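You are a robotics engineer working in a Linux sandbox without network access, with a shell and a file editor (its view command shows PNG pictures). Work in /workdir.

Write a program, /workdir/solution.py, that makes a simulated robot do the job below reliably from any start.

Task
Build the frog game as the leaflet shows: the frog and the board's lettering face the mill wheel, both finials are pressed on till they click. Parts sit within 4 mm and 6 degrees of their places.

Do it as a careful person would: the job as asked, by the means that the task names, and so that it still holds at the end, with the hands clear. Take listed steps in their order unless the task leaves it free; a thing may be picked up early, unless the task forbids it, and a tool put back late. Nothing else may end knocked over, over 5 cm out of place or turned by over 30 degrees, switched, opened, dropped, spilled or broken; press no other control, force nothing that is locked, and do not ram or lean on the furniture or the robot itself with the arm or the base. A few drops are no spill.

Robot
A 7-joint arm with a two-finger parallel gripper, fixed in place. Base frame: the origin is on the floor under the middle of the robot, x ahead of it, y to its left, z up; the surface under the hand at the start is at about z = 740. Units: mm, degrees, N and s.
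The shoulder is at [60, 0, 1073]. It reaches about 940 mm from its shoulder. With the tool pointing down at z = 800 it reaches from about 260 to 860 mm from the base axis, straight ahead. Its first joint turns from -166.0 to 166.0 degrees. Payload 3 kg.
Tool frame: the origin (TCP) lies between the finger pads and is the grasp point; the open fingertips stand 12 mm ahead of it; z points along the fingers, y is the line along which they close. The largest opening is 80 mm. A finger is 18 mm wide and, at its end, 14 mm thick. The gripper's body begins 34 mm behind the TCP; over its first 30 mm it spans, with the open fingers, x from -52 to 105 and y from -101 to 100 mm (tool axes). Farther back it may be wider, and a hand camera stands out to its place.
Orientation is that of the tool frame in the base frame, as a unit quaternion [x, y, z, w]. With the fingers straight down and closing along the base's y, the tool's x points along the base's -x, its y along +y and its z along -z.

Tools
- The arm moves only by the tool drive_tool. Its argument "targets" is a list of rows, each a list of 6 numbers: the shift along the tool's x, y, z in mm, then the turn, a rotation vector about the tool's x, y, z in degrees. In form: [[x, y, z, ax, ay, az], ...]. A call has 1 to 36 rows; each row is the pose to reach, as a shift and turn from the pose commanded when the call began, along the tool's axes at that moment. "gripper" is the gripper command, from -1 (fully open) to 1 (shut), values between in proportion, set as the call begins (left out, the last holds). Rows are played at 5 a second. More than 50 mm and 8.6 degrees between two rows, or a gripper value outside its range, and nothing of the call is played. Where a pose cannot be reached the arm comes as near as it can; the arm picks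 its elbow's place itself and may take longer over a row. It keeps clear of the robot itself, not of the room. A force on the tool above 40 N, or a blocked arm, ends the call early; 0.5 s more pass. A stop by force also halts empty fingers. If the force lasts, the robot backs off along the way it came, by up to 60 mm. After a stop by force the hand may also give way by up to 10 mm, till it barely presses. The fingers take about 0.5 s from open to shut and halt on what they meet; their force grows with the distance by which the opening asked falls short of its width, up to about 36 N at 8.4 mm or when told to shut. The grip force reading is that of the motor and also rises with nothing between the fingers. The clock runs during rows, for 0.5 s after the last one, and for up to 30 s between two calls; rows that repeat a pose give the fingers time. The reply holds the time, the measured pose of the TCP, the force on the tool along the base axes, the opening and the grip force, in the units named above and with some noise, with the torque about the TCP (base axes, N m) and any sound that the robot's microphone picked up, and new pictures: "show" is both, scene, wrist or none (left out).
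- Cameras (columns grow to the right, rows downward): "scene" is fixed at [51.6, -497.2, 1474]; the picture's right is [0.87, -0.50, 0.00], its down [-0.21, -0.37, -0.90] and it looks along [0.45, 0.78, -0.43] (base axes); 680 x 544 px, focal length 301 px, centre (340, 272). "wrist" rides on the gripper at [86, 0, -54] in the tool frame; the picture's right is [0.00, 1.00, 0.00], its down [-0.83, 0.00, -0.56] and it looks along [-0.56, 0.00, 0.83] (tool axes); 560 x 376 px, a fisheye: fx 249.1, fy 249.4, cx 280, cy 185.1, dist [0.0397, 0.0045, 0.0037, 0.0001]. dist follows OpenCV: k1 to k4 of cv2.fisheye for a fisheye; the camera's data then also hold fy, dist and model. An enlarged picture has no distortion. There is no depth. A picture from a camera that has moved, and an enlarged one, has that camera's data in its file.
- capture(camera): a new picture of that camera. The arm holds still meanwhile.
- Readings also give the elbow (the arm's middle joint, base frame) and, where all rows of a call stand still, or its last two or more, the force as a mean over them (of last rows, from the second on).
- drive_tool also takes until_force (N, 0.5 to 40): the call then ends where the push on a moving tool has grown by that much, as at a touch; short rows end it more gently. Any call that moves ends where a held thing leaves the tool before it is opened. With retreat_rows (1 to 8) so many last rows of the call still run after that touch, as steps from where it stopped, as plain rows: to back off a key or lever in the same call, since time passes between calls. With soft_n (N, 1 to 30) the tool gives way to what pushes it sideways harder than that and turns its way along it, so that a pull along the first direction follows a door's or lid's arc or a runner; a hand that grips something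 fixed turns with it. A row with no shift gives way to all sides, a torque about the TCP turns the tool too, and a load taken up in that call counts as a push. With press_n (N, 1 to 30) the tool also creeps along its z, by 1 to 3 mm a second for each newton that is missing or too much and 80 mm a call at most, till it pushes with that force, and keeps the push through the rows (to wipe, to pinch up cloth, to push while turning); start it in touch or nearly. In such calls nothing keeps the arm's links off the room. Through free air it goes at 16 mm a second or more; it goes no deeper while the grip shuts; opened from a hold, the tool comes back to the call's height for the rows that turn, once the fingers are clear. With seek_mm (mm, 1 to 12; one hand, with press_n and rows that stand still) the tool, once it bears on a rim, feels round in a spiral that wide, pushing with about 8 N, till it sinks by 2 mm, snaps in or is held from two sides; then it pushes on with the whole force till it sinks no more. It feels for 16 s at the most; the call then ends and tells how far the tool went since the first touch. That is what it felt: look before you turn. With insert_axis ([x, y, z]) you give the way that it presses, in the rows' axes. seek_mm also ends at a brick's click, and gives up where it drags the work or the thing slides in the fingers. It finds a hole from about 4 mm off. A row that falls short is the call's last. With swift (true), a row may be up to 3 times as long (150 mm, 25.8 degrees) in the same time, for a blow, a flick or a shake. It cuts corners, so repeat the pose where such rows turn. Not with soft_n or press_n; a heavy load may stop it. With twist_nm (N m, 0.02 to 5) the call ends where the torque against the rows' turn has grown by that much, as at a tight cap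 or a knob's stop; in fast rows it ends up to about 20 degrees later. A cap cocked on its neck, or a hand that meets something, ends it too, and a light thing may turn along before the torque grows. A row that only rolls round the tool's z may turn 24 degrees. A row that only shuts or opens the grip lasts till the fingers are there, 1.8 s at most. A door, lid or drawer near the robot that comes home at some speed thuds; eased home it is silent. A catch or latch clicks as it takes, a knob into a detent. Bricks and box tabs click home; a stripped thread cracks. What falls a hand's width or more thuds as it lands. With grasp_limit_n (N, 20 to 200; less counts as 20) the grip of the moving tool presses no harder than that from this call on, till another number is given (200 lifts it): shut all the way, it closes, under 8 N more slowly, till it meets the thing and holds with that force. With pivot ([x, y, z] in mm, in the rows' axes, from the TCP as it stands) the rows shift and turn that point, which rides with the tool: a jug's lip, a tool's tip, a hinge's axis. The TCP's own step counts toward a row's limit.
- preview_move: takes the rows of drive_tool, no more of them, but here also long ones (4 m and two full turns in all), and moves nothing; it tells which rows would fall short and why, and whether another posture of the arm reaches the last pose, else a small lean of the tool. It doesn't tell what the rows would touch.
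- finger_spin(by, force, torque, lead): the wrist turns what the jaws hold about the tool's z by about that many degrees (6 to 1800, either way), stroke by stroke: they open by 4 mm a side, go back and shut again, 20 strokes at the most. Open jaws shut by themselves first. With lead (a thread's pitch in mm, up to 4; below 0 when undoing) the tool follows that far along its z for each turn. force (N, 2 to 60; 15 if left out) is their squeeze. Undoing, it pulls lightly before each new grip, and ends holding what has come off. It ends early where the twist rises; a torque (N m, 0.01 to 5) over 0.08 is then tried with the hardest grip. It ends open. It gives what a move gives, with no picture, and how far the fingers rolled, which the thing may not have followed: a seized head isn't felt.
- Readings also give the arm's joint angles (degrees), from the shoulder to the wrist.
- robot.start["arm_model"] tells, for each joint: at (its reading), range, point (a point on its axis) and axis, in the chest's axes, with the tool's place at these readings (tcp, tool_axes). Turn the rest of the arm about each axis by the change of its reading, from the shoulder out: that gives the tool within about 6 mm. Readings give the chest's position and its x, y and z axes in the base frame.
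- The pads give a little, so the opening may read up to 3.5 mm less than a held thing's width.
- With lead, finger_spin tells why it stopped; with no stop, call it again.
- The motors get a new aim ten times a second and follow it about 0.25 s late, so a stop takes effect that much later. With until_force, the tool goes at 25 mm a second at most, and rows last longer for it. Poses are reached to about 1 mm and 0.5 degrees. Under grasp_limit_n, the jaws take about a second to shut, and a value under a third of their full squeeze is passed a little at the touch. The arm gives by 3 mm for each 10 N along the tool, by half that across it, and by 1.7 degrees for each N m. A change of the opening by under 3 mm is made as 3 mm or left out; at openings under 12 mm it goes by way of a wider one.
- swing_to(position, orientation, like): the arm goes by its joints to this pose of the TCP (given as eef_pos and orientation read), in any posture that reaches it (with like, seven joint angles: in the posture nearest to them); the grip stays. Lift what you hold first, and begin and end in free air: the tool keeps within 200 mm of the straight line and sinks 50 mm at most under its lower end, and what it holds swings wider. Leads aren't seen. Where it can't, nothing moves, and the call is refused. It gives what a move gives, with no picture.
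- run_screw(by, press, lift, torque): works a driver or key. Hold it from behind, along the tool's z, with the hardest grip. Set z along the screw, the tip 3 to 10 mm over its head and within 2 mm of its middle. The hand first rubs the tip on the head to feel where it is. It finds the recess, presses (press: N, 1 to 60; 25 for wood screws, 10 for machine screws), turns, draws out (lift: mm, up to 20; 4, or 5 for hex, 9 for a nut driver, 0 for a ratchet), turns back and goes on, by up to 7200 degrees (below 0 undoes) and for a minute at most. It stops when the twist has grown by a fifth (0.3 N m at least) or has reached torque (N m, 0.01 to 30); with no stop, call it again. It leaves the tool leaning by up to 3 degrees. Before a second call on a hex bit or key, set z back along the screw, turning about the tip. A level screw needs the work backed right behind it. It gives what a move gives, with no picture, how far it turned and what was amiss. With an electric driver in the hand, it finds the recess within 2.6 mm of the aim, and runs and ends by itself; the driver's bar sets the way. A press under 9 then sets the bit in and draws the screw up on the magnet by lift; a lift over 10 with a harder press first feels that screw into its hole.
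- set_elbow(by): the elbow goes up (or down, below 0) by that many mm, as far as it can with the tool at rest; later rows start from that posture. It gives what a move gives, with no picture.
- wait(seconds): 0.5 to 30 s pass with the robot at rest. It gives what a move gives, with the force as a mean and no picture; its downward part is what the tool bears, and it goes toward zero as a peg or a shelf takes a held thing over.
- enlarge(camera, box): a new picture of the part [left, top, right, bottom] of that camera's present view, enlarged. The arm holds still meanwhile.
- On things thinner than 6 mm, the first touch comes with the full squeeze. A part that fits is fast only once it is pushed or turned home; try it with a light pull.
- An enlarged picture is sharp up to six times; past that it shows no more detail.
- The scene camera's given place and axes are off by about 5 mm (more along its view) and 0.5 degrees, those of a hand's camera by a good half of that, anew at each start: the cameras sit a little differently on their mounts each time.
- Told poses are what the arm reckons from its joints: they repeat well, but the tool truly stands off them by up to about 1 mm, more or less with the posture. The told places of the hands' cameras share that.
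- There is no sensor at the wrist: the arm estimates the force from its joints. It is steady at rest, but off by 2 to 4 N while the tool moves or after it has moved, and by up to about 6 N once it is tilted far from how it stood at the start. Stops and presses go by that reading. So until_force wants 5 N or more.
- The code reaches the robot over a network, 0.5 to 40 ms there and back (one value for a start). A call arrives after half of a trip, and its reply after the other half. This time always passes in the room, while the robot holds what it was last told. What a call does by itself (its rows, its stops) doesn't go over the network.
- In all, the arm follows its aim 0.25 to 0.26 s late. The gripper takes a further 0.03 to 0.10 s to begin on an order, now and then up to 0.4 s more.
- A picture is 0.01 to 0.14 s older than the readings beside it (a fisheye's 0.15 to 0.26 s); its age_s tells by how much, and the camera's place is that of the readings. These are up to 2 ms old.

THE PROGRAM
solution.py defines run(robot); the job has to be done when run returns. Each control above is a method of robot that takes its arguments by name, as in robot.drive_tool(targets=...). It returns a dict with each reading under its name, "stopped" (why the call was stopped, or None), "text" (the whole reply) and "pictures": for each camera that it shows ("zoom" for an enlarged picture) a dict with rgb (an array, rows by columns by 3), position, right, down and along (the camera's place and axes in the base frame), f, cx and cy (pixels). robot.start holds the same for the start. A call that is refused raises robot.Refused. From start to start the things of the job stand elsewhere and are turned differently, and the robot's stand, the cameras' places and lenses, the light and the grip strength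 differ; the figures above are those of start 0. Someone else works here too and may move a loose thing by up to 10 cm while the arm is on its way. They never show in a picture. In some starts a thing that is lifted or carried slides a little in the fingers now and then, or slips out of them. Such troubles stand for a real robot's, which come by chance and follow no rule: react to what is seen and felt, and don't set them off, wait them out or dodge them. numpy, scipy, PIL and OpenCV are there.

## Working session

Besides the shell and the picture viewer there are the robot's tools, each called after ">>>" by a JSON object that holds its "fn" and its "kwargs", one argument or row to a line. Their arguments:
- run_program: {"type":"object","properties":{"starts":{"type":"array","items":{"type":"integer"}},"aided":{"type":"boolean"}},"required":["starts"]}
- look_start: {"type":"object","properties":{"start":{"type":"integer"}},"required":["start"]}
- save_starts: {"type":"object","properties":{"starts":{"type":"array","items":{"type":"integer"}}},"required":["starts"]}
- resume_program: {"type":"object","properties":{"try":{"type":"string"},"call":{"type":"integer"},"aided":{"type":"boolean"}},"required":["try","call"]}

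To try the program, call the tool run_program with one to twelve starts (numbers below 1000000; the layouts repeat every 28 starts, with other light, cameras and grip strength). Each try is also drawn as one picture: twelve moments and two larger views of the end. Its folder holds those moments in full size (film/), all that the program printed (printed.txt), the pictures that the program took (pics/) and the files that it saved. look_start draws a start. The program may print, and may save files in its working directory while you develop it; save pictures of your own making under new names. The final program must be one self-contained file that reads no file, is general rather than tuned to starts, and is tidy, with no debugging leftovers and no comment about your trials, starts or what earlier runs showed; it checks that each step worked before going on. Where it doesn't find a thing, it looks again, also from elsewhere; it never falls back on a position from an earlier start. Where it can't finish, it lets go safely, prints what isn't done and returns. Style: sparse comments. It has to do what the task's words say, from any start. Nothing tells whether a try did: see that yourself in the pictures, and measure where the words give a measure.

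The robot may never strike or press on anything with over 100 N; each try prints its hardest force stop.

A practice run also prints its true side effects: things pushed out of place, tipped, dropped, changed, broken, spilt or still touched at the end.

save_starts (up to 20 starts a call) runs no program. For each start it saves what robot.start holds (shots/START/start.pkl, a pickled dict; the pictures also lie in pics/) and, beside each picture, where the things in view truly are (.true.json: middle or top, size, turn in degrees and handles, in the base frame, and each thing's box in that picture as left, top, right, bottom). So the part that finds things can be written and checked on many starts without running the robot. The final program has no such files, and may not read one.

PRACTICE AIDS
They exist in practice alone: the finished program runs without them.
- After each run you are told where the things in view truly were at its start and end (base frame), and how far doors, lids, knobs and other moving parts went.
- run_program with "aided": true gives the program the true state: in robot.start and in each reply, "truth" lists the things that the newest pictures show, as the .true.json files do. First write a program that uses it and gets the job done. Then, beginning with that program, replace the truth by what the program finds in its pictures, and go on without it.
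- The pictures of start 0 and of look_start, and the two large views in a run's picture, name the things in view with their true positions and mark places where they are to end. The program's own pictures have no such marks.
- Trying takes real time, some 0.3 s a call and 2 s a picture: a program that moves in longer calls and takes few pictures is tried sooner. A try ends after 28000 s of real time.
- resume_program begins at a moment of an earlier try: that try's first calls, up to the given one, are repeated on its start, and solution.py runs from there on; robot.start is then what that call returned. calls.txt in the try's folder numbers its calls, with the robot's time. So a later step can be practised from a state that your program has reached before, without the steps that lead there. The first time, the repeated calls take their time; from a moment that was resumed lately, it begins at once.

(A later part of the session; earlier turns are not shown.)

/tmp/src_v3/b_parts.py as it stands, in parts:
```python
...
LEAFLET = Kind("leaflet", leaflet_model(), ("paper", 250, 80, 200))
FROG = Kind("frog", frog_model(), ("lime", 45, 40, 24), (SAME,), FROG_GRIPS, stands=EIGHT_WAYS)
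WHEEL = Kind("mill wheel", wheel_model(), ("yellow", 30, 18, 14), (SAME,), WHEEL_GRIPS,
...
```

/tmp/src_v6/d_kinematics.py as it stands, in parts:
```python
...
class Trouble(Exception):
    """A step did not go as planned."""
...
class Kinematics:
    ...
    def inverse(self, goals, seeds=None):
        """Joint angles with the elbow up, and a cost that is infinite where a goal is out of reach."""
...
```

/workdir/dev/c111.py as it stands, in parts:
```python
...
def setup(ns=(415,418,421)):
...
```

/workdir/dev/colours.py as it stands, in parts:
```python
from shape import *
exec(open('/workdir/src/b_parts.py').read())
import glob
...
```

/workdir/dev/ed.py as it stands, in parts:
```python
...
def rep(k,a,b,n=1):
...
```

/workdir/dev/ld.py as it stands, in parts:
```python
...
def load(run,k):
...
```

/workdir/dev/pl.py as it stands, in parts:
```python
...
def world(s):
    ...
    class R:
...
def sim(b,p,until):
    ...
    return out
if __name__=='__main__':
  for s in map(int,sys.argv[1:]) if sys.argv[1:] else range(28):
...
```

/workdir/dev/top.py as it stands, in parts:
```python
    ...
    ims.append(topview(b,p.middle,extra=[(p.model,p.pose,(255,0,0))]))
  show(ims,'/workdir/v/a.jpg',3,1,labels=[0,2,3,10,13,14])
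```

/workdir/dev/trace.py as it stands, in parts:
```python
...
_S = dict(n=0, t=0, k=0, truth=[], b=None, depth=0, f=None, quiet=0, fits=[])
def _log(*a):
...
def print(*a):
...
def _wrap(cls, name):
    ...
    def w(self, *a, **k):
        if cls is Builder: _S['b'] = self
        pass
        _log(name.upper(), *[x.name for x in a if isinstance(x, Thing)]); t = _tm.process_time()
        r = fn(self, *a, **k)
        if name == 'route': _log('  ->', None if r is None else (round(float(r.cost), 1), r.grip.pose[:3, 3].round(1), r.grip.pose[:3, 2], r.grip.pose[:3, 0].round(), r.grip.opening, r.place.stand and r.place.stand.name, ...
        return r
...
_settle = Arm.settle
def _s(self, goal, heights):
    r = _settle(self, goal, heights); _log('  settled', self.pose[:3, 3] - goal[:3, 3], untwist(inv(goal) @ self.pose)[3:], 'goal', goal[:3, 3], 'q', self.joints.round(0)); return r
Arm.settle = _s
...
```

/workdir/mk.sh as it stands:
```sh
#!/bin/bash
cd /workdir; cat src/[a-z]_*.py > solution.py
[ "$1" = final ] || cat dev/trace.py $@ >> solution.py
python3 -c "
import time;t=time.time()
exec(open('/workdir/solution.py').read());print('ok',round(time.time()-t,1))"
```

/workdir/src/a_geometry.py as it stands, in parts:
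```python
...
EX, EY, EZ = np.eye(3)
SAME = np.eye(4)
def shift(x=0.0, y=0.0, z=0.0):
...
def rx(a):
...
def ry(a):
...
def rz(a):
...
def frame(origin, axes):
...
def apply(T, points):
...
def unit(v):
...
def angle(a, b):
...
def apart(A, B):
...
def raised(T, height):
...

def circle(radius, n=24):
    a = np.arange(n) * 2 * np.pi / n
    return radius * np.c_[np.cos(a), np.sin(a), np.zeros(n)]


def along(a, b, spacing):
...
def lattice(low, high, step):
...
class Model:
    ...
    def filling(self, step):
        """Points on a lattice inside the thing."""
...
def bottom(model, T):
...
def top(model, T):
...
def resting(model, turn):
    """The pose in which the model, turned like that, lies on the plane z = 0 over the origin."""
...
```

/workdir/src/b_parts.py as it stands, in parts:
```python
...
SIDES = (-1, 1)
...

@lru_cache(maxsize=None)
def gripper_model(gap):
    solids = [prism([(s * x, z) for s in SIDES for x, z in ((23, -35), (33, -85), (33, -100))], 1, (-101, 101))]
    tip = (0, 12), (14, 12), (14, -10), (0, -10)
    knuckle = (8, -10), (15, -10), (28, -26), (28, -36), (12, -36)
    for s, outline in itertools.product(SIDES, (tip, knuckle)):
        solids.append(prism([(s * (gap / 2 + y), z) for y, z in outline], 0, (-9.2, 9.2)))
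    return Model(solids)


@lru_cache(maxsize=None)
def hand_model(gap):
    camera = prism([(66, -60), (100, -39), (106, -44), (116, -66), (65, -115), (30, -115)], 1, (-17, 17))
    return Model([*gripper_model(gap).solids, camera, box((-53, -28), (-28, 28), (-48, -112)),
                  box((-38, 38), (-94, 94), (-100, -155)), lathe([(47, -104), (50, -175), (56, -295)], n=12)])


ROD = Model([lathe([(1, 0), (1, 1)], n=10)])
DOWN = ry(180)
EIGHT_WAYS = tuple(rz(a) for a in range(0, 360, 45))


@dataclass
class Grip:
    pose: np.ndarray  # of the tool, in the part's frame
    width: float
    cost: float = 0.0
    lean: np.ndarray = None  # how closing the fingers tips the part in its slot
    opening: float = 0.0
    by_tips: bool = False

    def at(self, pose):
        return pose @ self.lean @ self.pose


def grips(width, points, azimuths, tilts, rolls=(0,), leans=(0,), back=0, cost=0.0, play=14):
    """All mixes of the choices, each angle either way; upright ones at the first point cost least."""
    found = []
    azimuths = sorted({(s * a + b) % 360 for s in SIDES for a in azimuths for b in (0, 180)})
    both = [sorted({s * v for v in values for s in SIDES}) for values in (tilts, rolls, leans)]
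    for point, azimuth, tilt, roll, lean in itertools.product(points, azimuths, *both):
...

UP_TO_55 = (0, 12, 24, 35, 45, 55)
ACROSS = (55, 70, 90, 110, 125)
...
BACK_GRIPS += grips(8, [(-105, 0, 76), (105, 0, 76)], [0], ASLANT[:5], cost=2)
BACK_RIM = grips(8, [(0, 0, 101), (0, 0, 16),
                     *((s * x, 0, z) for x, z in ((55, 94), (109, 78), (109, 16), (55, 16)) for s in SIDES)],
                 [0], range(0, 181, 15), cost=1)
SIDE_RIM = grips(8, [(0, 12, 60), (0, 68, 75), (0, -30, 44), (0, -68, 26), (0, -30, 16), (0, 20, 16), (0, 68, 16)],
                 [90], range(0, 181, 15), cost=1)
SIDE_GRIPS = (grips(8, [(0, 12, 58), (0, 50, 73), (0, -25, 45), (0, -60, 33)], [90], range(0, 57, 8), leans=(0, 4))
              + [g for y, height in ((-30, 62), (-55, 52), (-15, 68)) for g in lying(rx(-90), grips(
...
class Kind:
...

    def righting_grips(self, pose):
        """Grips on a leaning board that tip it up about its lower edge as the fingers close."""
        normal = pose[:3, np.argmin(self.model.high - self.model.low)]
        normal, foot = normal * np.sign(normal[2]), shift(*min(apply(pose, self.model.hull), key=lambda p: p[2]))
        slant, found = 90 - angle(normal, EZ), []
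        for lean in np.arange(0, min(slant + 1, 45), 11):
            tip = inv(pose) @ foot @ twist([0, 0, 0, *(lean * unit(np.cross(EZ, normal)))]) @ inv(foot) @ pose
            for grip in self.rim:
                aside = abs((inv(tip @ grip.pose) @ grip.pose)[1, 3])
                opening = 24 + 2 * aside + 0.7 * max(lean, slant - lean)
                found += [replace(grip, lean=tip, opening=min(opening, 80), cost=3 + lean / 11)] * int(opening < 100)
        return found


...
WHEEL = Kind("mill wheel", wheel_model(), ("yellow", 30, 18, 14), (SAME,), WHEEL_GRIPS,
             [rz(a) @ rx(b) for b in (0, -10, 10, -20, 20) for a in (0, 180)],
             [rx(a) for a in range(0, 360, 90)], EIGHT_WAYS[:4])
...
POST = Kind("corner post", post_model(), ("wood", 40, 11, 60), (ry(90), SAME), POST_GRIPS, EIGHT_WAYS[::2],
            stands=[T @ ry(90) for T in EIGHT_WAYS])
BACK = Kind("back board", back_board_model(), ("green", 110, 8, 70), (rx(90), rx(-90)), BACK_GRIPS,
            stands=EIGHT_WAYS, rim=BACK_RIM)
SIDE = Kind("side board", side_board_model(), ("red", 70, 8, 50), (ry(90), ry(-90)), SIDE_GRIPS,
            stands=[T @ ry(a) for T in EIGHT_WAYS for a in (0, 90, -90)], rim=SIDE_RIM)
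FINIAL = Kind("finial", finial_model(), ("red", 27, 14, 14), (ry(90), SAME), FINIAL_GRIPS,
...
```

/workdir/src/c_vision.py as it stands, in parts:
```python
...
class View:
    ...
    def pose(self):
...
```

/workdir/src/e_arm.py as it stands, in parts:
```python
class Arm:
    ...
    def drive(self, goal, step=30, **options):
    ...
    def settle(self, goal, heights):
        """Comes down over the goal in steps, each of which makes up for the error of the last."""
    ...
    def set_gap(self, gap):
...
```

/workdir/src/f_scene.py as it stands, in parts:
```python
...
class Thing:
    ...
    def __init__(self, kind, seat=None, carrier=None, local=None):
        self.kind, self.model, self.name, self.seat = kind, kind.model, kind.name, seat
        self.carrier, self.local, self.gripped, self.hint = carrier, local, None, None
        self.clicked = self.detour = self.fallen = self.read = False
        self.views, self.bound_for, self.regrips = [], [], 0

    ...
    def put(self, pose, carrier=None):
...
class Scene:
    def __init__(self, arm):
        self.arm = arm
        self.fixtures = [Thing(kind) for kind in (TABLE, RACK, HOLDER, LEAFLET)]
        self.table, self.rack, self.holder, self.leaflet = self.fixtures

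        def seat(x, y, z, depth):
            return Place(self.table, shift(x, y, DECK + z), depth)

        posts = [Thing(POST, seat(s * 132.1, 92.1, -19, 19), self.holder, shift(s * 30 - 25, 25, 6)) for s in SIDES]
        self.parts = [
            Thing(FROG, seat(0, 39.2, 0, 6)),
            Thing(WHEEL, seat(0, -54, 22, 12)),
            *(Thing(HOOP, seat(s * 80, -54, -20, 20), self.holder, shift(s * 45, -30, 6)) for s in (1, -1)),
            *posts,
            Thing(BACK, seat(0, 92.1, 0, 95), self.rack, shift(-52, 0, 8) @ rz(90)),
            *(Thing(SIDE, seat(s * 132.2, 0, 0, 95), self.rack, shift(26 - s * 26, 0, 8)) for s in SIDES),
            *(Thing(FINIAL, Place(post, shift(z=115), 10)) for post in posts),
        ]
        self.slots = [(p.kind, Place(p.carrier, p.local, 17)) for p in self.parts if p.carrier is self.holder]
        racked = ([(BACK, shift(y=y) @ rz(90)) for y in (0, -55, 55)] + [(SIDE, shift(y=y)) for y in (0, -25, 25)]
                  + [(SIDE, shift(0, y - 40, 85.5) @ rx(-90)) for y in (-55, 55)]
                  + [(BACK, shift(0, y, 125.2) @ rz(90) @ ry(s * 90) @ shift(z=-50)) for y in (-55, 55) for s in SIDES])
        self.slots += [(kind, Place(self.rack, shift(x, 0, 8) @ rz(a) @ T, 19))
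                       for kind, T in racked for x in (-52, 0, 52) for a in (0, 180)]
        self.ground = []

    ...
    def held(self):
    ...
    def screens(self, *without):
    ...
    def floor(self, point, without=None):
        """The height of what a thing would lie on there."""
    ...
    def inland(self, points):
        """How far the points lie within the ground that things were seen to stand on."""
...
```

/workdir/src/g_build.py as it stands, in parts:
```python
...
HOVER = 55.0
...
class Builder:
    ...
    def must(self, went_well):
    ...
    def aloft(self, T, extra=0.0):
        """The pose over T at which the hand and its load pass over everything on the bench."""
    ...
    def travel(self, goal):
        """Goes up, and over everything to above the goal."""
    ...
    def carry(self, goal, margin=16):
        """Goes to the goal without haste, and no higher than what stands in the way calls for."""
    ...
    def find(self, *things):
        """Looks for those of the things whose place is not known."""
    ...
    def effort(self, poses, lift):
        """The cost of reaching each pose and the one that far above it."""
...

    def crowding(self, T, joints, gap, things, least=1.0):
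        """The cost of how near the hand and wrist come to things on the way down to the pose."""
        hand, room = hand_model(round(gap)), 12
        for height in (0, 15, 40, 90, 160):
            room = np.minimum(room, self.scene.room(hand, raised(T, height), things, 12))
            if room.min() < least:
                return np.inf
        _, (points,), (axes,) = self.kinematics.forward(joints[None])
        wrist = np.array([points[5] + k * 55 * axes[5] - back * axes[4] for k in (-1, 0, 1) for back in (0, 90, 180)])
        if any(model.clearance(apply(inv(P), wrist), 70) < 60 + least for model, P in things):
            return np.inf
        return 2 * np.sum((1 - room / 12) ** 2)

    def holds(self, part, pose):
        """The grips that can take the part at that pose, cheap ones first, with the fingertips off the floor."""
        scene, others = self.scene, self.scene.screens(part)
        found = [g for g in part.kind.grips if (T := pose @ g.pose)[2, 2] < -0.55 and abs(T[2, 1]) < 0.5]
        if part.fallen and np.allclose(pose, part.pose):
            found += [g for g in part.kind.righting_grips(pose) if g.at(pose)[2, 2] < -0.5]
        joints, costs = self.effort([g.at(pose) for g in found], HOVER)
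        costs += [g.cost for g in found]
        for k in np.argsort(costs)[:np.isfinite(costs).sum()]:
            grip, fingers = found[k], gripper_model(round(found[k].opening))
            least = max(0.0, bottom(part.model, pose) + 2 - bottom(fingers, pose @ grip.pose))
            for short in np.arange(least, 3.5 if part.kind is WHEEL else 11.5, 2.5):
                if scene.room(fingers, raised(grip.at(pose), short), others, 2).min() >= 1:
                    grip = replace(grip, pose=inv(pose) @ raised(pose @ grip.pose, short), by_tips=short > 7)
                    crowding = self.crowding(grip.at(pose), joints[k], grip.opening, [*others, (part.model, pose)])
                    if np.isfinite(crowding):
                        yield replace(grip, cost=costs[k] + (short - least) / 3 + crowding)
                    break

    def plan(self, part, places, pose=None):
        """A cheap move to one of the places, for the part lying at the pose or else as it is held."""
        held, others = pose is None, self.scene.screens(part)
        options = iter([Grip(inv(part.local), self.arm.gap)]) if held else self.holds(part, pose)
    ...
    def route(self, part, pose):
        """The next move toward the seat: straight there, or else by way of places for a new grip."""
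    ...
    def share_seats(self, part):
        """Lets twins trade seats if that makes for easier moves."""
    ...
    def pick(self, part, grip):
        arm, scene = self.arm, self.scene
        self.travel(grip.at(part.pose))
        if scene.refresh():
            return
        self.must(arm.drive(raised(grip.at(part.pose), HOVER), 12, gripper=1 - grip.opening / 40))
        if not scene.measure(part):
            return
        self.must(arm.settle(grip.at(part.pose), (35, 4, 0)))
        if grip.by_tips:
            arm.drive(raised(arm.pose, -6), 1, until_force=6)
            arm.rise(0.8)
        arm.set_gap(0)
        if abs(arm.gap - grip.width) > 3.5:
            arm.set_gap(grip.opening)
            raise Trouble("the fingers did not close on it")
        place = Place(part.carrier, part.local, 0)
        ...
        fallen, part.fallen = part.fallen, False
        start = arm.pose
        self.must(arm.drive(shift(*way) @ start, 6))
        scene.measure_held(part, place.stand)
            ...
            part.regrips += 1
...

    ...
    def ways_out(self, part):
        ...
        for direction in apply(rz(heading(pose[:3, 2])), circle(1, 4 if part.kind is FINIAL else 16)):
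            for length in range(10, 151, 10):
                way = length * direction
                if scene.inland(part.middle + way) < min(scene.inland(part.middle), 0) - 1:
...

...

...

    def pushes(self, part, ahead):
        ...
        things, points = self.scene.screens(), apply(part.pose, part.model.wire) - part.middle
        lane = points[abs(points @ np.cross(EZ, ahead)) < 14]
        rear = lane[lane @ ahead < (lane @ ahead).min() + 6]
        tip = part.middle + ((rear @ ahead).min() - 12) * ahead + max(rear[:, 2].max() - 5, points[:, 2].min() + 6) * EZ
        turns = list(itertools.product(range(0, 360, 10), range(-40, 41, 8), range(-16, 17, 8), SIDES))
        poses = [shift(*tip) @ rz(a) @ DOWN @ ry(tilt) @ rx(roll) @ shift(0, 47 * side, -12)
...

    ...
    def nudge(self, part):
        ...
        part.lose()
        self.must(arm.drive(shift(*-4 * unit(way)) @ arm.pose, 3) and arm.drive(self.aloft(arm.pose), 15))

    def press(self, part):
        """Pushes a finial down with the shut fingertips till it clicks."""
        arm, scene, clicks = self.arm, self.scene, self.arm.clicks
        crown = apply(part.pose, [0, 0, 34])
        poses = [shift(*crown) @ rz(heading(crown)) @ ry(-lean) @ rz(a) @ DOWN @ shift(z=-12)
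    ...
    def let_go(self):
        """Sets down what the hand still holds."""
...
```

```bash
cd /workdir && cat dev/x_drop.py; echo ------; cat dev/x_collect.py; echo ------; cat dev/dr.py | head -40; grep -l "slipped" runs/*/printed.txt | while read f; do echo $f $(grep -h slipped $f | sed 's/:.*//' | tr '\n' ' ') '|' $(grep -h "built\|Not done" $f | cut -c1-50); done | tail -32
```

```text
# forced drops, for practice only
_rng = None
_follow, _dropped = Arm.follow, []
def _f(self, poses, **o):
    global _rng
    _rng = _rng or np.random.default_rng(int(self.lens['rgb'].sum()))
    part = _S['b'] and _S['b'].scene.held()
    if part and [_sys._getframe(k).f_code.co_name for k in (1, 2)] == ['carry', 'line_up'] and part not in _dropped:
        _dropped.append(part)
        if _rng.random() < DROP.get(part.name[:2], 0):
            k = int(_rng.integers(1, len(poses)))
            if part.kind is FROG:
                poses = paced([self.pose] + poses, 6); P = apply(inv(_S['b'].scene.table.pose), np.array(poses)[:, :3, 3])
                k = int(np.argmin(abs(np.maximum(abs(P[:, 0]) - 150, abs(P[:, 1]) - 110) - 14)))
            _follow(self, poses[:k]); _follow(self, poses[k:k + 2], gripper=float(max(-1, 1 - (self.gap + 10) / 40))); self.set_gap(0)
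            _log('FORCED', part.name, k, len(poses))
            return True
    return _follow(self, poses, **o)
Arm.follow = _f
DROP = dict(fr=1, ho=.6, co=.6, si=.4, fi=.3)
------


def _pack(b, v): return dict(v.lens, error=v.camera.error, fixed=v.camera is not b.arm.camera, screens=[T for _, T in v.screens], rgb=cv2.imencode('.png', v.lens['rgb'][..., ::-1])[1])
def _round(b, k, part, seen):
    arm, sc = b.arm, b.scene
    full, tr = [], {}
    for v in b.tour():
        full.append(_pack(b, v))
        for t in _S['truth']: tr[t['name'], tuple(np.round(t['centre']))] = t
    zooms, me = [], None
    if part:
        c = [t for t in tr.values() if t['name'] == part.name and all(norm(np.subtract(t['centre'], s['centre'])) > 3 for s in seen if s['name'] == part.name)]
        c = c or [t for t in tr.values() if t['name'] == part.name and norm((t['centre'] - part.hint)[:2]) < 30]
        if c:
            me = min(c, key=lambda t: norm(t['centre'] - part.hint)); p = np.array(me['centre'])
            for T in b.vantages(p, ((0, 5), (180, 15), (90, 5), (-90, 5), (0, 20), (180, 28)))[:3]:
                b.travel(T); zooms.append(_pack(b, arm.zoom(p, part.model.radius + 30)))
            zooms.append(_pack(b, arm.watch(p, part.model.radius + 30)))
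        print(part.name, part.hint.round(), me and (me['centre'], me.get('tilt')))
    _pk.dump(dict(full=full, zooms=zooms, truth=list(tr.values()), me=me, part=part and sc.parts.index(part), hint=part and part.hint, ground=sc.ground,
                  things=[(t.name, t.pose, t.carrier and t.carrier.name) for t in sc.fixtures + sc.parts]), open(f'r{k:02d}.pkl', 'wb'))
    return list(tr.values())
def _build(b):
    _S['b'] = b; arm, sc = b.arm, b.scene
    b.survey()
    rng = np.random.default_rng(int(arm.lens['rgb'].sum()))
    seen = _round(b, 0, None, [])
    order = [0, 1, rng.integers(2, 4), rng.integers(4, 6), *rng.permutation([6, rng.integers(7, 9)]), rng.integers(9, 11)]
    for k, i in enumerate(rng.permutation(order)):
        part = sc.parts[i]
        try:
            for _ in range(3):
                if not sc.held():
                    g = (m := b.plan(part, [part.seat], part.pose) if part.seat.stand.pose is not None else None) and m.grip or next(b.holds(part, part.pose), None)
                    if g: b.pick(part, g)
            if not sc.held(): continue
            goal = (part.seat.pose if part.kind is not FINIAL else sc.parts[rng.integers(4, 6)].seat.pose) @ inv(part.local)
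            A = b.aloft(arm.pose, 35 * (i > 4)); f = rng.uniform(0.02, 1)
            arm.drive(A); arm.drive(shift(*f * (goal - A)[:2, 3]) @ A @ rz(rng.uniform(-40, 40) * f))
            arm.set_gap(arm.gap + 14); arm.rest(); part.lose(); arm.set_gap(80)
        except Trouble as e:
            print(part.name, e)
            if sc.held(): part.lose(); arm.set_gap(80)
        if part.pose is None: seen = _round(b, k + 1, part, seen)
Builder.build = _build; Builder.finish = lambda b: None
------
from ld import *
def unpack(v):
    cam=Camera();cam.error=v['error'];S=v['screens']
    S=[(hand_model(80),S[0])]+[(ROD,T) for T in S[1:]] if v['fixed'] else [(gripper_model(80),S[0])]
    return View(dict(v,rgb=cv2.imdecode(v['rgb'],1)[...,::-1].copy()),cam,S)
def rnd(f):
    d=pickle.load(open(f,'rb'));d['full']=[unpack(v) for v in d['full']];d['zooms']=[unpack(v) for v in d['zooms']]
    d['screens']=[(KIND[n].model,T) for n,T,c in d['things'] if T is not None]
    if d['part'] is not None: d['kind']=KIND[d['things'][4+d['part']][0]]
    return d
def cases(pat='*'):
    for r in sorted(glob.glob('/workdir/runs/02[34]_start*')):
        F=sorted(glob.glob(r+'/r*.pkl'))
        for a,b in zip(F,F[1:]):
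            import fnmatch
            name=r[-2:]+b[-7:-4]
            if any(fnmatch.fnmatch(name,p) for p in pat.split(',')): yield name,rnd(a),rnd(b)
runs/020_start57/printed.txt [188] corner post |
runs/020_start62/printed.txt [43] frog [219] hoop [355] corner post |
runs/020_start68/printed.txt [112] hoop [302] corner post [485] side board |
runs/021_start38/printed.txt [105] hoop |
runs/022_start45/printed.txt [206] corner post | [670] Not done: corner post, back board, side boar
runs/023_start45/printed.txt [113] hoop it slipped out of the fingers | [345] Not done: frog, mill wheel, hoop, hoop, corn
runs/024_start51/printed.txt [163] hoop it slipped out of the fingers |
runs/026_start58/printed.txt [98] mill wheel [552] side board | [1234] Not done: side board, finial, finial.
runs/026_start59/printed.txt [249] corner post [480] finial | [661] The frog game is built.
runs/026_start63/printed.txt [494] finial | [602] The frog game is built.
runs/026_start64/printed.txt [158] hoop | [528] The frog game is built.
runs/028_start67/printed.txt [65] frog [263] mill wheel [347] hoop | [1555] Not done: hoop, hoop, corner post, corner p
runs/028_start69/printed.txt [67] frog [212] hoop [296] hoop | [564] Not done: hoop, corner post, corner post, ba
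runs/029_start67/printed.txt [63] frog | [960] Not done: frog, mill wheel, hoop, hoop, corn
runs/029_start69/printed.txt [67] frog [218] hoop [339] hoop [421] hoop [544] hoop [598] hoop [760] corner post | [823] Not done: corner post, corner post, back boa
runs/030_start76/printed.txt [95] mill wheel | [522] The frog game is built.
runs/031_start80/printed.txt [115] mill wheel | [550] The frog game is built.
runs/031_start83/printed.txt [456] back board | [1262] Not done: back board, side board, side boar
runs/031_start86/printed.txt [457] finial | [561] The frog game is built.
runs/031_start87/printed.txt [130] hoop [399] finial | [576] The frog game is built.
runs/032_start83/printed.txt [340] side board | [525] The frog game is built.
runs/034_start111/printed.txt side board | Not done: side board, side board, finial, finial.
```

```bash
cd /workdir/dev && python3 - <<'E'
from dr import *
ims=[]
for r in sorted(glob.glob('/workdir/runs/02[34]_start*')):
    for f in sorted(glob.glob(r+'/r*.pkl')):
        d=pickle.load(open(f,'rb'))
        if d['part'] in (6,7,8):
            me=d['me'];print(r[-11:],f[-7:-4],d['part'],d['hint'].round(),me and (me['centre'],me.get('tilt'),me['yaw']))
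            if d['zooms']:
                im=cv2.resize(cv2.imdecode(d['zooms'][0]['rgb'],1),(300,300));cv2.putText(im,r[-2:]+f[-7:-4],(5,20),0,.7,(0,255,255),2);ims.append(im)
while len(ims)%5: ims.append(0*ims[0])
cv2.imwrite('/workdir/v/a.jpg',np.vstack([np.hstack(ims[i:i+5]) for i in range(0,len(ims),5)]))
E
cd /workdir; for r in 026_start58 031_start83 032_start83; do grep -A400 "board: it slipped" runs/$r/log.txt | grep "FIT.*board" | head -3 | cut -c1-170; done
```

```text
023_start45 r06 6 [191. 739. 996.] ([190.0, 738.0, 799.0], 0, 68.0)
023_start46 r03 6 [175. 726. 994.] ([174.0, 725.0, 807.0], 0, 38.0)
024_start47 r05 6 [175. 843. 994.] ([181.0, 820.0, 803.0], 23, 23.0)
024_start48 r01 6 [487. 590. 995.] ([449.0, 652.0, 807.0], 95, 48.0)
024_start48 r03 7 [283. 604. 982.] ([287.0, 607.0, 786.0], 0, -61.0)
024_start49 r02 6 [256. 550. 994.] ([249.0, 500.0, 804.0], 68, 20.0)
024_start49 r04 7 [228. 552. 794.] ([224.0, 556.0, 794.0], 8, -72.0)
024_start50 r01 7 [179. 646. 982.] ([163.0, 624.0, 786.0], 0, -40.0)
024_start50 r07 6 [251. 656. 994.] ([195.0, 685.0, 768.0], 69, 42.0)
024_start51 r01 6 [285. 628. 995.] ([195.0, 680.0, 816.0], 57, 33.0)
024_start51 r04 8 [166. 709. 982.] ([-255.0, 127.0, 35.0], 75, 161.0)
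024_start52 r01 7 [311. 629. 982.] ([-247.0, 56.0, 44.0], 94, -7.0)
  FIT112 spot_in_slot side board q=0.14/0.08 n=295 [156. 774. 793.] -57/3 d [ 0.   0.1 -0.  -0.2  0.3 -0.1] tr [-38.9 -29.7 -13.6] -62/51
  FIT113 spot_in_slot side board q=0.24/0.11 n=182 [160. 767. 792.] 123/9 d [-0.1  0.   0.  -0.  -0.2  0.1] tr [-42.9 -23.1 -13.2] -62/51
  FIT114 spot_in_slot side board q=0.18/0.10 n=191 [134. 757. 792.] -57/3 d [-0.1 -0.   0.   0.   0.2 -0.4] tr [-17.  -13.4 -13.4] -62/51
  FIT89 search back board q=0.08/0.09 n=1027 [787. 211. 744.] 59/90 d  tr [-69.   15.1  55. ] -124/0
  FIT90 best_of back board q=0.97/0.61 n=1145 [717. 226. 798.] -124/0 d  tr [1.1 0.5 0.6] -124/0
  FIT91 best_of back board q=0.06/0.06 n=1625 [762. 221. 756.] 59/82 d  tr [-43.5   5.1  42.8] -124/0
  FIT74 spot_in_slot side board q=0.95/0.66 n=553 [138. 733. 794.] -49/0 d [-0.6 -0.   0.4  0.   0.5  0.3] tr [0.8 0.1 0. ] -49/0
  FIT75 spot_in_slot side board q=0.33/0.21 n=540 [140. 729. 794.] 130/6 d [-0.3 -0.   0.2  1.7  0.2 -0.2] tr [-1.   4.   0.3] -49/0
  FIT76 spot_in_slot side board q=0.00/0.07 n=419 [181. 701. 793.] -50/12 d [ 0.  -0.   0.   0.1 -0.1 -0. ] tr [-42.3  32.2   1.1] -49/0
```

View /workdir/v/a.jpg

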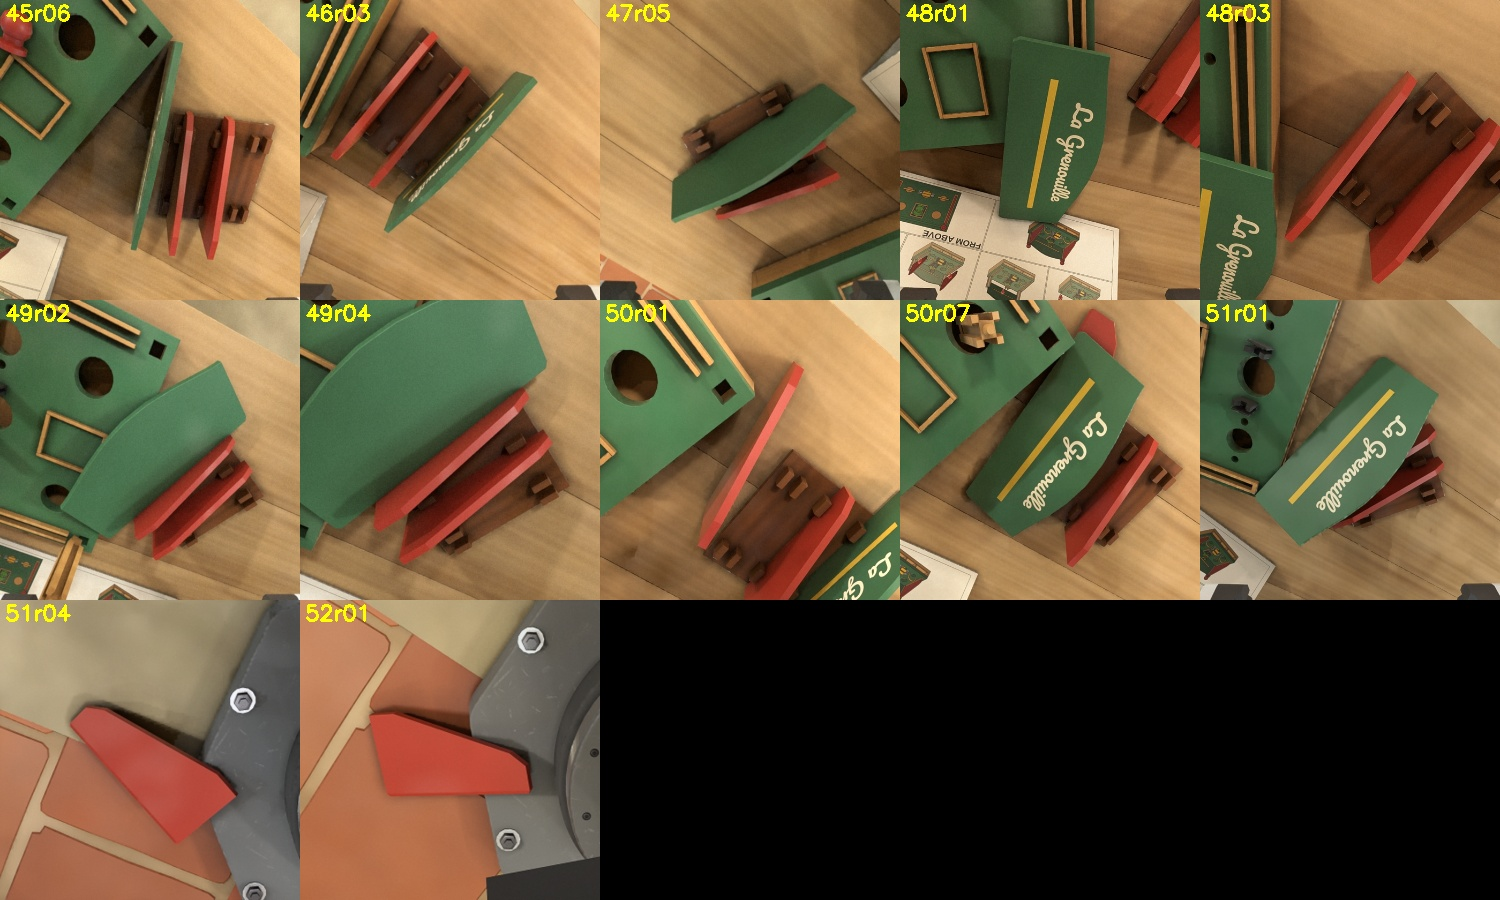

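```bash
cd /workdir/dev && cat > fall.py <<'E'
# rough rigid-body drops of boards, to get plausible resting poses for planner tests
from pl import *
from scipy.ndimage import map_coordinates
def staged(s,i):
    b=world(s);sc=b.scene
    if any(t.pose is None for t in sc.fixtures): return None,None
    for q in sc.parts[:i]:
        if q.kind is SIDE: b.share_seats(q)
        q.put(q.seat.pose,q.seat.stand)
    p=sc.parts[i];b.share_seats(p)
    return b,p
def field(sc,p):
    c=(sc.table.middle+sc.rack.middle)/2;lo=np.r_[c[:2]-400,720];h=2.5
    G=lattice(lo,lo+[800,800,330],h).astype(np.float32);D=np.minimum(G[...,2]-740,8)
    for m,T in sc.screens(p):
        for s in m.solids:
            P=apply(T,s.corners);a=np.maximum(((P.min(0)-8-lo)/h).astype(int),0);e=np.maximum(((P.max(0)+10-lo)/h).astype(int),0)
            sl=tuple(map(slice,a,e))
            if D[sl].size: D[sl]=np.minimum(D[sl],(apply(inv(T),G[sl])@s.planes[:,:3].T+s.planes[:,3]).max(-1))
    return D,lo,h
def drop(p,T,v,F,rng):
    D,lo,h=F;m=p.model;fill=m.filling(1.8);com=fill.mean(0);I=np.cov(fill.T);I=np.trace(I)*np.eye(3)-I;Ii=inv(I)
    k=np.argmin(m.high-m.low);f=m.filling(5);f=f[f[:,k]<-3];f[:,k]=4;g=f.copy();g[:,k]=-4
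    B=np.vstack([m.wire,f,g])-com;R=T[:3,:3].copy();x=apply(T,com);w=rng.normal(0,.5,3);dt=3e-4;calm=0
    for n in range(6000):
        r=B@R.T;u=(x+r-lo)/h;d=map_coordinates(D,u.T,order=1,mode='nearest');c=d<0;a=np.array([0,0,-9810.]);tq=np.zeros(3)
        if c.any():
            r,u,d=r[c],u[c],d[c];N=unit(np.array([map_coordinates(D,(u+.3*e).T,order=1,mode='nearest')-d for e in np.eye(3)]).T)
            V=v+np.cross(w,r);vn=(V*N).sum(1);Vt=V-vn[:,None]*N
            fn=np.maximum(-3e5*d-500*vn,0)*d/d.sum()
            Fc=fn[:,None]*N-Vt*np.minimum(.6*fn/(norm(Vt,axis=1)+1e-6),700*d/d.sum())[:,None];a=a+Fc.sum(0);tq=np.cross(r,Fc).sum(0)
        v=v+a*dt;w=w+R@Ii@R.T@(tq-np.cross(w,R@I@R.T@w))*dt;x=x+v*dt;R=cv2.Rodrigues(w*dt)[0]@R
        calm=(calm+1)*(norm(v)<15 and norm(w)<.25)
        if calm>250: break
    return frame(x,R)@shift(*-com)
if __name__=='__main__':
    out=[]
    for s in range(int(sys.argv[1]),28,2):
        for i in (6,7,8):
            b,p=staged(s,i)
            if not b: continue
            rng=np.random.default_rng(10*s+i);arm=b.arm;mv=b.route(p,p.pose)
            if not mv: continue
            F=field(b.scene,p)
            arm.pose=mv.grip.at(p.pose);p.put(p.pose@mv.grip.lean,arm);arm.pose=raised(arm.pose,24);arm.gap=8;arm.joints=b.kinematics.inverse([arm.pose])[0][0]
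            path=[];arm.follow=lambda P,**o:path.extend(P) or True
            b.carry(raised(mv.place.pose@inv(p.local),mv.place.depth+32))
            for k in rng.integers(1,len(path),2):
                T=drop(p,path[k]@p.local,5*(path[k]-path[k-1])[:3,3],F,rng);out.append((s,i,T))
    pickle.dump(out,open(f'falls{sys.argv[1]}.pkl','wb'));print(len(out))
E
export OMP_NUM_THREADS=1; time (python3 fall.py 0 & python3 fall.py 1; wait)
```

```text
84
84
real	2m15.736s
user	3m53.398s
sys	0m20.852s
```

```bash
cd /workdir/dev && cat > fb.py <<'E'
# planner benchmark on dropped boards
from fall import *
import collections,multiprocessing as mp
C=pickle.load(open('falls0.pkl','rb'))+pickle.load(open('falls1.pkl','rb'))
def case(n):
    s,i,T=C[n];b,p=staged(s,i);p.put(raised(T,.3));p.fallen=True;return b,p
def sort(b,p):
    T=p.pose;sl=90-min(a:=angle(T[:3,np.argmin(p.model.high-p.model.low)],EZ),180-a)
    if apart(T,p.seat.pose)[0]<4: return 'seat',sl
    if b.scene.inland(p.middle)<-70: return 'out',sl
    return ('up' if sl<10 else 'lean' if sl<45 else 'flat' if top(p.model,T)<752 else 'high' if bottom(p.model,T)>790 else 'low'),sl
def one(n):
    b,p=case(n);k,sl=sort(b,p)
    if k in('seat','out') or (sys.argv[1:] and k not in sys.argv[1:]): return n,p.name[:2],k,sl,'-',0
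    t=time.time();h=next(b.holds(p,p.pose),None);m=h and b.route(p,p.pose)
    return n,p.name[:2],k,sl,'ok' if m else 'noroute' if h else 'nohold',time.time()-t
if __name__=='__main__':
    R=mp.Pool(2).map(one,range(len(C)),4);G=collections.defaultdict(list)
    for r in R: G[r[2],r[1]].append(r)
    for k,v in sorted(G.items()): print(k,len(v),'ok',sum(r[4]=='ok' for r in v),*[f"{x} {[r[0] for r in v if r[4]==x]}" for x in('nohold','noroute')],f'{max(r[5] for r in v):.0f}s')
    print('ok',sum(r[4]=='ok' for r in R))
E
export OMP_NUM_THREADS=1; time python3 fb.py
```

```text
('flat', 'ba') 1 ok 0 nohold [120] noroute [] 0s
('flat', 'si') 14 ok 3 nohold [32, 33, 35, 68, 70, 71, 87, 128, 140, 158] noroute [47] 32s
('high', 'ba') 9 ok 1 nohold [48, 66, 72, 144, 156, 157, 162] noroute [24] 5s
('high', 'si') 15 ok 13 nohold [137] noroute [10] 42s
('lean', 'ba') 17 ok 16 nohold [25] noroute [] 5s
('lean', 'si') 18 ok 11 nohold [14, 21, 38, 40, 56, 74] noroute [131] 21s
('low', 'ba') 24 ok 1 nohold [0, 1, 12, 30, 31, 37, 42, 43, 55, 78, 79, 84, 85, 90, 91, 97, 102, 126, 133, 138, 139, 145, 163] noroute [] 4s
('low', 'si') 41 ok 14 nohold [3, 9, 20, 22, 27, 28, 39, 52, 92, 98, 100, 105, 110, 112, 116, 122, 135, 136, 164] noroute [5, 17, 89, 113, 130, 153, 154, 155] 36s
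('out', 'si') 5 ok 0 nohold [] noroute [] 0s
('seat', 'si') 1 ok 0 nohold [] noroute [] 0s
('up', 'ba') 5 ok 5 nohold [] noroute [] 0s
('up', 'si') 18 ok 14 nohold [23, 53, 57, 142] noroute [] 12s
ok 78
real	8m44.652s
user	17m9.429s
sys	0m0.348s
```

```bash
cd /workdir && cat > /tmp/e.py <<'E'
import sys,re; sys.path.insert(0,'/workdir/dev')
from ed import *
rep('a','''def circle(radius''','''def short_of(T, way, axial=0.0):
    """The pose that far back on a way down to T whose last stretch runs along the fingers."""
    return raised(T @ shift(z=-min(way, axial)), way - min(way, axial))


def circle(radius''')
rep('b','''    lean: np.ndarray = None  # how closing the fingers tips the part in its slot
    opening: float = 0.0
    by_tips: bool = False

    def at(self, pose):
        return pose @ self.lean @ self.pose
''','''    lean: np.ndarray = None  # how closing the fingers tips the part
    opening: float = 0.0
    axial: float = 0.0  # how far the hand comes in along its fingers
    by_tips: bool = False

    def at(self, pose, way=0.0):
        return short_of(pose @ self.lean @ self.pose, way, self.axial)

    def relief(self, model, pose):
        """The shift of the hand that keeps the part's foot in place while the fingers tip it."""
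        steps = apply(pose, model.hull) - apply(pose @ self.lean, model.hull)
        return shift(*max(steps, key=norm)[:2], steps[:, 2].max() + 4)
''')
rep('b','''UP_TO_55 = ''','''@lru_cache(maxsize=None)
def rim_grips(model):
    """Grips all round a fallen board, also with the fingers askew to its faces."""
    normal, found = np.eye(3)[np.argmin(model.high - model.low)], []
    for a, b, *_ in model.solids[0].edges:
        if min(a @ normal, b @ normal) < 0 or norm(b - a) < 15:
            continue
        inward = unit(np.cross(b - a, np.cross(model.middle + 4 * normal - a, b - a)))
        for point, flip, tilt, lean, overlap in itertools.product(
                along(a, b, 28), (0, 180), range(-60, 61, 20), range(-56, 57, 14), (24, 15)):
            pose = frame(point - 4 * normal, np.c_[np.cross(normal, inward), normal, inward])
            pose = pose @ rz(flip) @ ry(tilt) @ shift(z=overlap - 12)
            sine, cosine, side = np.sin(np.radians(abs(lean))), np.cos(np.radians(lean)), np.sign(lean)
            span = (overlap + 9 * np.tan(np.radians(abs(tilt)))) * sine + 8 * cosine
            askew = pose @ shift(0, 4 * side, 12) @ rx(lean) @ shift(0, -side * span / 2, -12)
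            cost = 3 + (lean / 22) ** 2 + abs(tilt) / 60 + (24 - overlap) / 4
            if overlap * cosine - 8 * sine > 6:
                found.append(Grip(pose, 8, cost, askew @ inv(pose), span + 12, 35))
    return found


UP_TO_55 = ''')
s=open('/workdir/src/b_parts.py').read()
s=s[:s.index('BACK_RIM =')]+s[s.index('SIDE_GRIPS ='):]
s=s.replace(''',
            stands=EIGHT_WAYS, rim=BACK_RIM)''',', stands=EIGHT_WAYS)').replace(', rim=SIDE_RIM','')
s=re.sub(r'    rim: list.*\n','',s)
open('/workdir/src/b_parts.py','w').write(s)
fn('b','righting_grips','')
fn('e','settle','''    def settle(self, goal, ways, axial=0.0):
        """Comes down to the goal in steps, each of which makes up for the error of the last."""
        return all(self.drive(short_of(goal, way, axial), 5, until_force=9) for way in ways)''')
rep('g','things, least=1.0):','things, least=1.0, axial=0.0):')
rep('g','''        for height in (0, 15, 40, 90, 160):
            room = np.minimum(room, self.scene.room(hand, raised(T, height), things, 12))''','''        for way in (0, 15, 40, 90, 160):
            room = np.minimum(room, self.scene.room(hand, short_of(T, way, axial), things, 12))''')
fn('g','holds','''    def holds(self, part, pose):
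        """The grips that can take the part at that pose, cheap ones first, with the fingertips off the floor."""
        scene, model, others = self.scene, part.model, self.scene.screens(part)
        found = [g for g in part.kind.grips if (T := pose @ g.pose)[2, 2] < -0.55 and abs(T[2, 1]) < 0.5]
        if part.kind in (BACK, SIDE) and part.fallen and np.allclose(pose, part.pose):
            found += [g for g in rim_grips(model) if g.at(pose)[2, 2] < -0.5]
        joints, costs = self.effort([g.at(pose) for g in found], HOVER)
        costs += [g.cost for g in found]
        for k in np.argsort(costs)[:np.isfinite(costs).sum()]:
            grip, fingers = found[k], gripper_model(round(found[k].opening))
            least = 0 if grip.axial else max(0.0, bottom(model, pose) + 2 - bottom(fingers, pose @ grip.pose))
            most = 1 if grip.axial else 3.5 if part.kind is WHEEL else 11.5
            for short in np.arange(least, most, 2.5):
                if scene.room(fingers, raised(grip.at(pose), short), others, 2).min() >= 1:
                    grip = replace(grip, pose=inv(pose) @ raised(pose @ grip.pose, short), by_tips=short > 7)
                    T, cost = grip.at(pose), costs[k] + (short - least) / 3
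                    cost += self.crowding(T, joints[k], grip.opening, [*others, (model, pose)], axial=grip.axial)
                    if grip.axial and cost < np.inf:
                        cost += self.crowding(grip.relief(model, pose) @ T, joints[k], grip.width, others)
                    if cost < np.inf:
                        yield replace(grip, cost=cost)
                    break''')
rep('g','''        self.travel(grip.at(part.pose))
''','''        self.travel(grip.at(part.pose, grip.axial))
''')
rep('g','raised(grip.at(part.pose), HOVER), 12','grip.at(part.pose, HOVER), 12')
rep('g','''        self.must(arm.settle(grip.at(part.pose), (35, 4, 0)))
''','''        if not arm.settle(grip.at(part.pose), (35, 4, 0), grip.axial):
            arm.drive(short_of(arm.pose, 25, grip.axial), 6)
            raise Trouble("the hand met something on its way to it")
''')
rep('g','''        if abs(arm.gap - grip.width) > 3.5:
            arm.set_gap(grip.opening)
''','''        if grip.axial:
            arm.drive(grip.relief(part.model, part.pose) @ arm.pose, 3)
        if abs(arm.gap - grip.width) > 3.5:
            arm.set_gap(grip.opening)
            arm.drive(short_of(arm.pose, 35, grip.axial), 6)
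''')
E
python3 /tmp/e.py && ./mk.sh && cd dev && export OMP_NUM_THREADS=1 && time timeout 570 python3 fb.py low
```

```text
[0] ok 0.9
('flat', 'ba') 1 ok 0 nohold [] noroute [] 0s
('flat', 'si') 14 ok 0 nohold [] noroute [] 0s
('high', 'ba') 9 ok 0 nohold [] noroute [] 0s
('high', 'si') 15 ok 0 nohold [] noroute [] 0s
('lean', 'ba') 17 ok 0 nohold [] noroute [] 0s
('lean', 'si') 18 ok 0 nohold [] noroute [] 0s
('low', 'ba') 24 ok 21 nohold [139] noroute [78, 138] 11s
('low', 'si') 41 ok 32 nohold [20, 100, 105, 110, 116, 122, 136] noroute [3, 154] 29s
('out', 'si') 5 ok 0 nohold [] noroute [] 0s
('seat', 'si') 1 ok 0 nohold [] noroute [] 0s
('up', 'ba') 5 ok 0 nohold [] noroute [] 0s
('up', 'si') 18 ok 0 nohold [] noroute [] 0s
ok 53
real	4m19.838s
user	8m31.938s
sys	0m0.279s
```

```bash
cd /workdir && cat > /tmp/e.py <<'E'
import sys,re; sys.path.insert(0,'/workdir/dev')
from ed import *
rep('f','self.views, self.bound_for, self.regrips = [], [], 0','self.views, self.bound_for, self.vain_pushes, self.regrips = [], [], [], 0')
rep('f',''' for y in (-55, 55) for s in SIDES])
''',''' for y in (-55, 55) for s in SIDES]
                  + [(BACK, resting(BACK.model, rz(90) @ ry(180))), (SIDE, resting(SIDE.model, rx(159)))])
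''')
rep('g','''            for length in range(10, 151, 10):
''','''            if any(angle(direction, way) < 30 for way in part.vain_pushes):
                continue
            for length in range(10, 151, 10):
''')
rep('g','''        lane = points[abs(points @ np.cross(EZ, ahead)) < 14]
        rear = lane[lane @ ahead < (lane @ ahead).min() + 6]
        tip = part.middle + ((rear @ ahead).min() - 12) * ahead + max(rear[:, 2].max() - 5, points[:, 2].min() + 6) * EZ
''','''        left = np.cross(EZ, ahead)
        lane = points[abs(points @ left) < 14]
        rear = lane[lane @ ahead < (lane @ ahead).min() + 6]
        height = max(rear[:, 2].max() - 5, points[:, 2].min() + 6)
        aside = np.mean(rear[rear[:, 2] > rear[:, 2].max() - 5] @ left)
        tip = part.middle + ((rear @ ahead).min() - 12) * ahead + (aside - np.clip(aside, -4, 4)) * left + height * EZ
''')
rep('g','''        start = arm.pose
        arm.drive(shift(*way) @ start, 3, until''','''        start, before = arm.pose, part.middle
        arm.drive(shift(*way) @ start, 3, until''')
rep('g','''arm.drive(self.aloft(arm.pose), 15))
''','''arm.drive(self.aloft(arm.pose), 15))
        self.find(part)
        part.vain_pushes = [*part.vain_pushes, way] if norm(part.middle - before) < 5 else []
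        if part.vain_pushes:
            raise Trouble("pushing did not move it")
''')
E
python3 /tmp/e.py && ./mk.sh && cd dev && export OMP_NUM_THREADS=1 && python3 - <<'E'
from c111 import *
print(apply(resting(SIDE.model,rx(159)),SIDE.model.corners)[::2,1:].round(1).tolist())
b,p=setup();p.put(raised(p.pose,4.3));sc=b.scene
print('holds',len(list(b.holds(p,p.pose))));print(sim(b,p,lambda:p.seated))
E
time timeout 540 python3 fb.py lean up high | grep -v "ok 0 nohold \[\] noroute \[\]"
```

```text
[0] ok 0.8
[[-60.5, 95.7], [-64.4, 94.0], [-96.3, 10.9], [-67.8, 0.0], [66.1, 0.0], [85.6, 7.5], [95.2, 32.7], [93.5, 36.6]]
0.4225722137896903 [199.97 635.36 779.32] lean 30.09683547825882 yaw -42.49349088030864 bottom 735.6004417892126 top 823.1021917057368
holds 12
 si8:55L
('high', 'ba') 9 ok 9 nohold [] noroute [] 12s
('high', 'si') 15 ok 14 nohold [137] noroute [] 21s
('lean', 'ba') 17 ok 17 nohold [] noroute [] 2s
('lean', 'si') 18 ok 15 nohold [14] noroute [38, 40] 38s
('up', 'ba') 5 ok 5 nohold [] noroute [] 1s
('up', 'si') 18 ok 18 nohold [] noroute [] 5s
ok 78
real	3m14.042s
user	6m12.063s
sys	0m0.346s
```

```bash
cd /workdir && cat > dev/x_board.py <<'E'


# forced board drops, for practice only
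_rng = None
_follow, _dropped, _skip = Arm.follow, [], []
def _f(self, poses, **o):
    global _rng
    _rng = _rng or np.random.default_rng(int(self.lens['rgb'].sum()))
    part = _S['b'] and _S['b'].scene.held()
    if part and part.kind in (BACK, SIDE) and [_sys._getframe(k).f_code.co_name for k in (1, 2)] == ['carry', 'line_up'] and part not in _dropped and len(poses) > 4:
        _dropped.append(part)
        k = int(_rng.integers(len(poses) // 4, len(poses) - 1))
        _follow(self, poses[:k]); _follow(self, poses[k:k + 2], gripper=float(max(-1, 1 - (self.gap + 10) / 40))); self.set_gap(0)
        _log('FORCED', part.name, k, len(poses))
        return True
    return _follow(self, poses, **o)
Arm.follow = _f
Scene.due = lambda s: next((p for p in s.parts if p.kind in (POST, BACK, SIDE) and not p.done and p not in _skip), None)
_inst = Builder.install
def _i(b, p):
    if not _inst(b, p): print('GAVE UP', p.name); b.let_go(); _skip.append(p)
    return True
Builder.install = _i
Builder.fetch_finials = lambda b, p: None
E
python3 - <<'E'
import sys; sys.path.insert(0,'/workdir/dev')
from ed import *
rep('dev/trace.py','def _s(self, goal, heights):\n    r = _settle(self, goal, heights)','def _s(self, goal, *a):\n    r = _settle(self, goal, *a)')
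rep('dev/trace.py',"r.grip.opening, r.place","round(r.grip.opening), r.grip.axial and f'AX{apart(SAME, r.grip.lean)[1]:.0f}', r.place")
E
./mk.sh dev/x_board.py
```

```text
[0] ok 0.8
```

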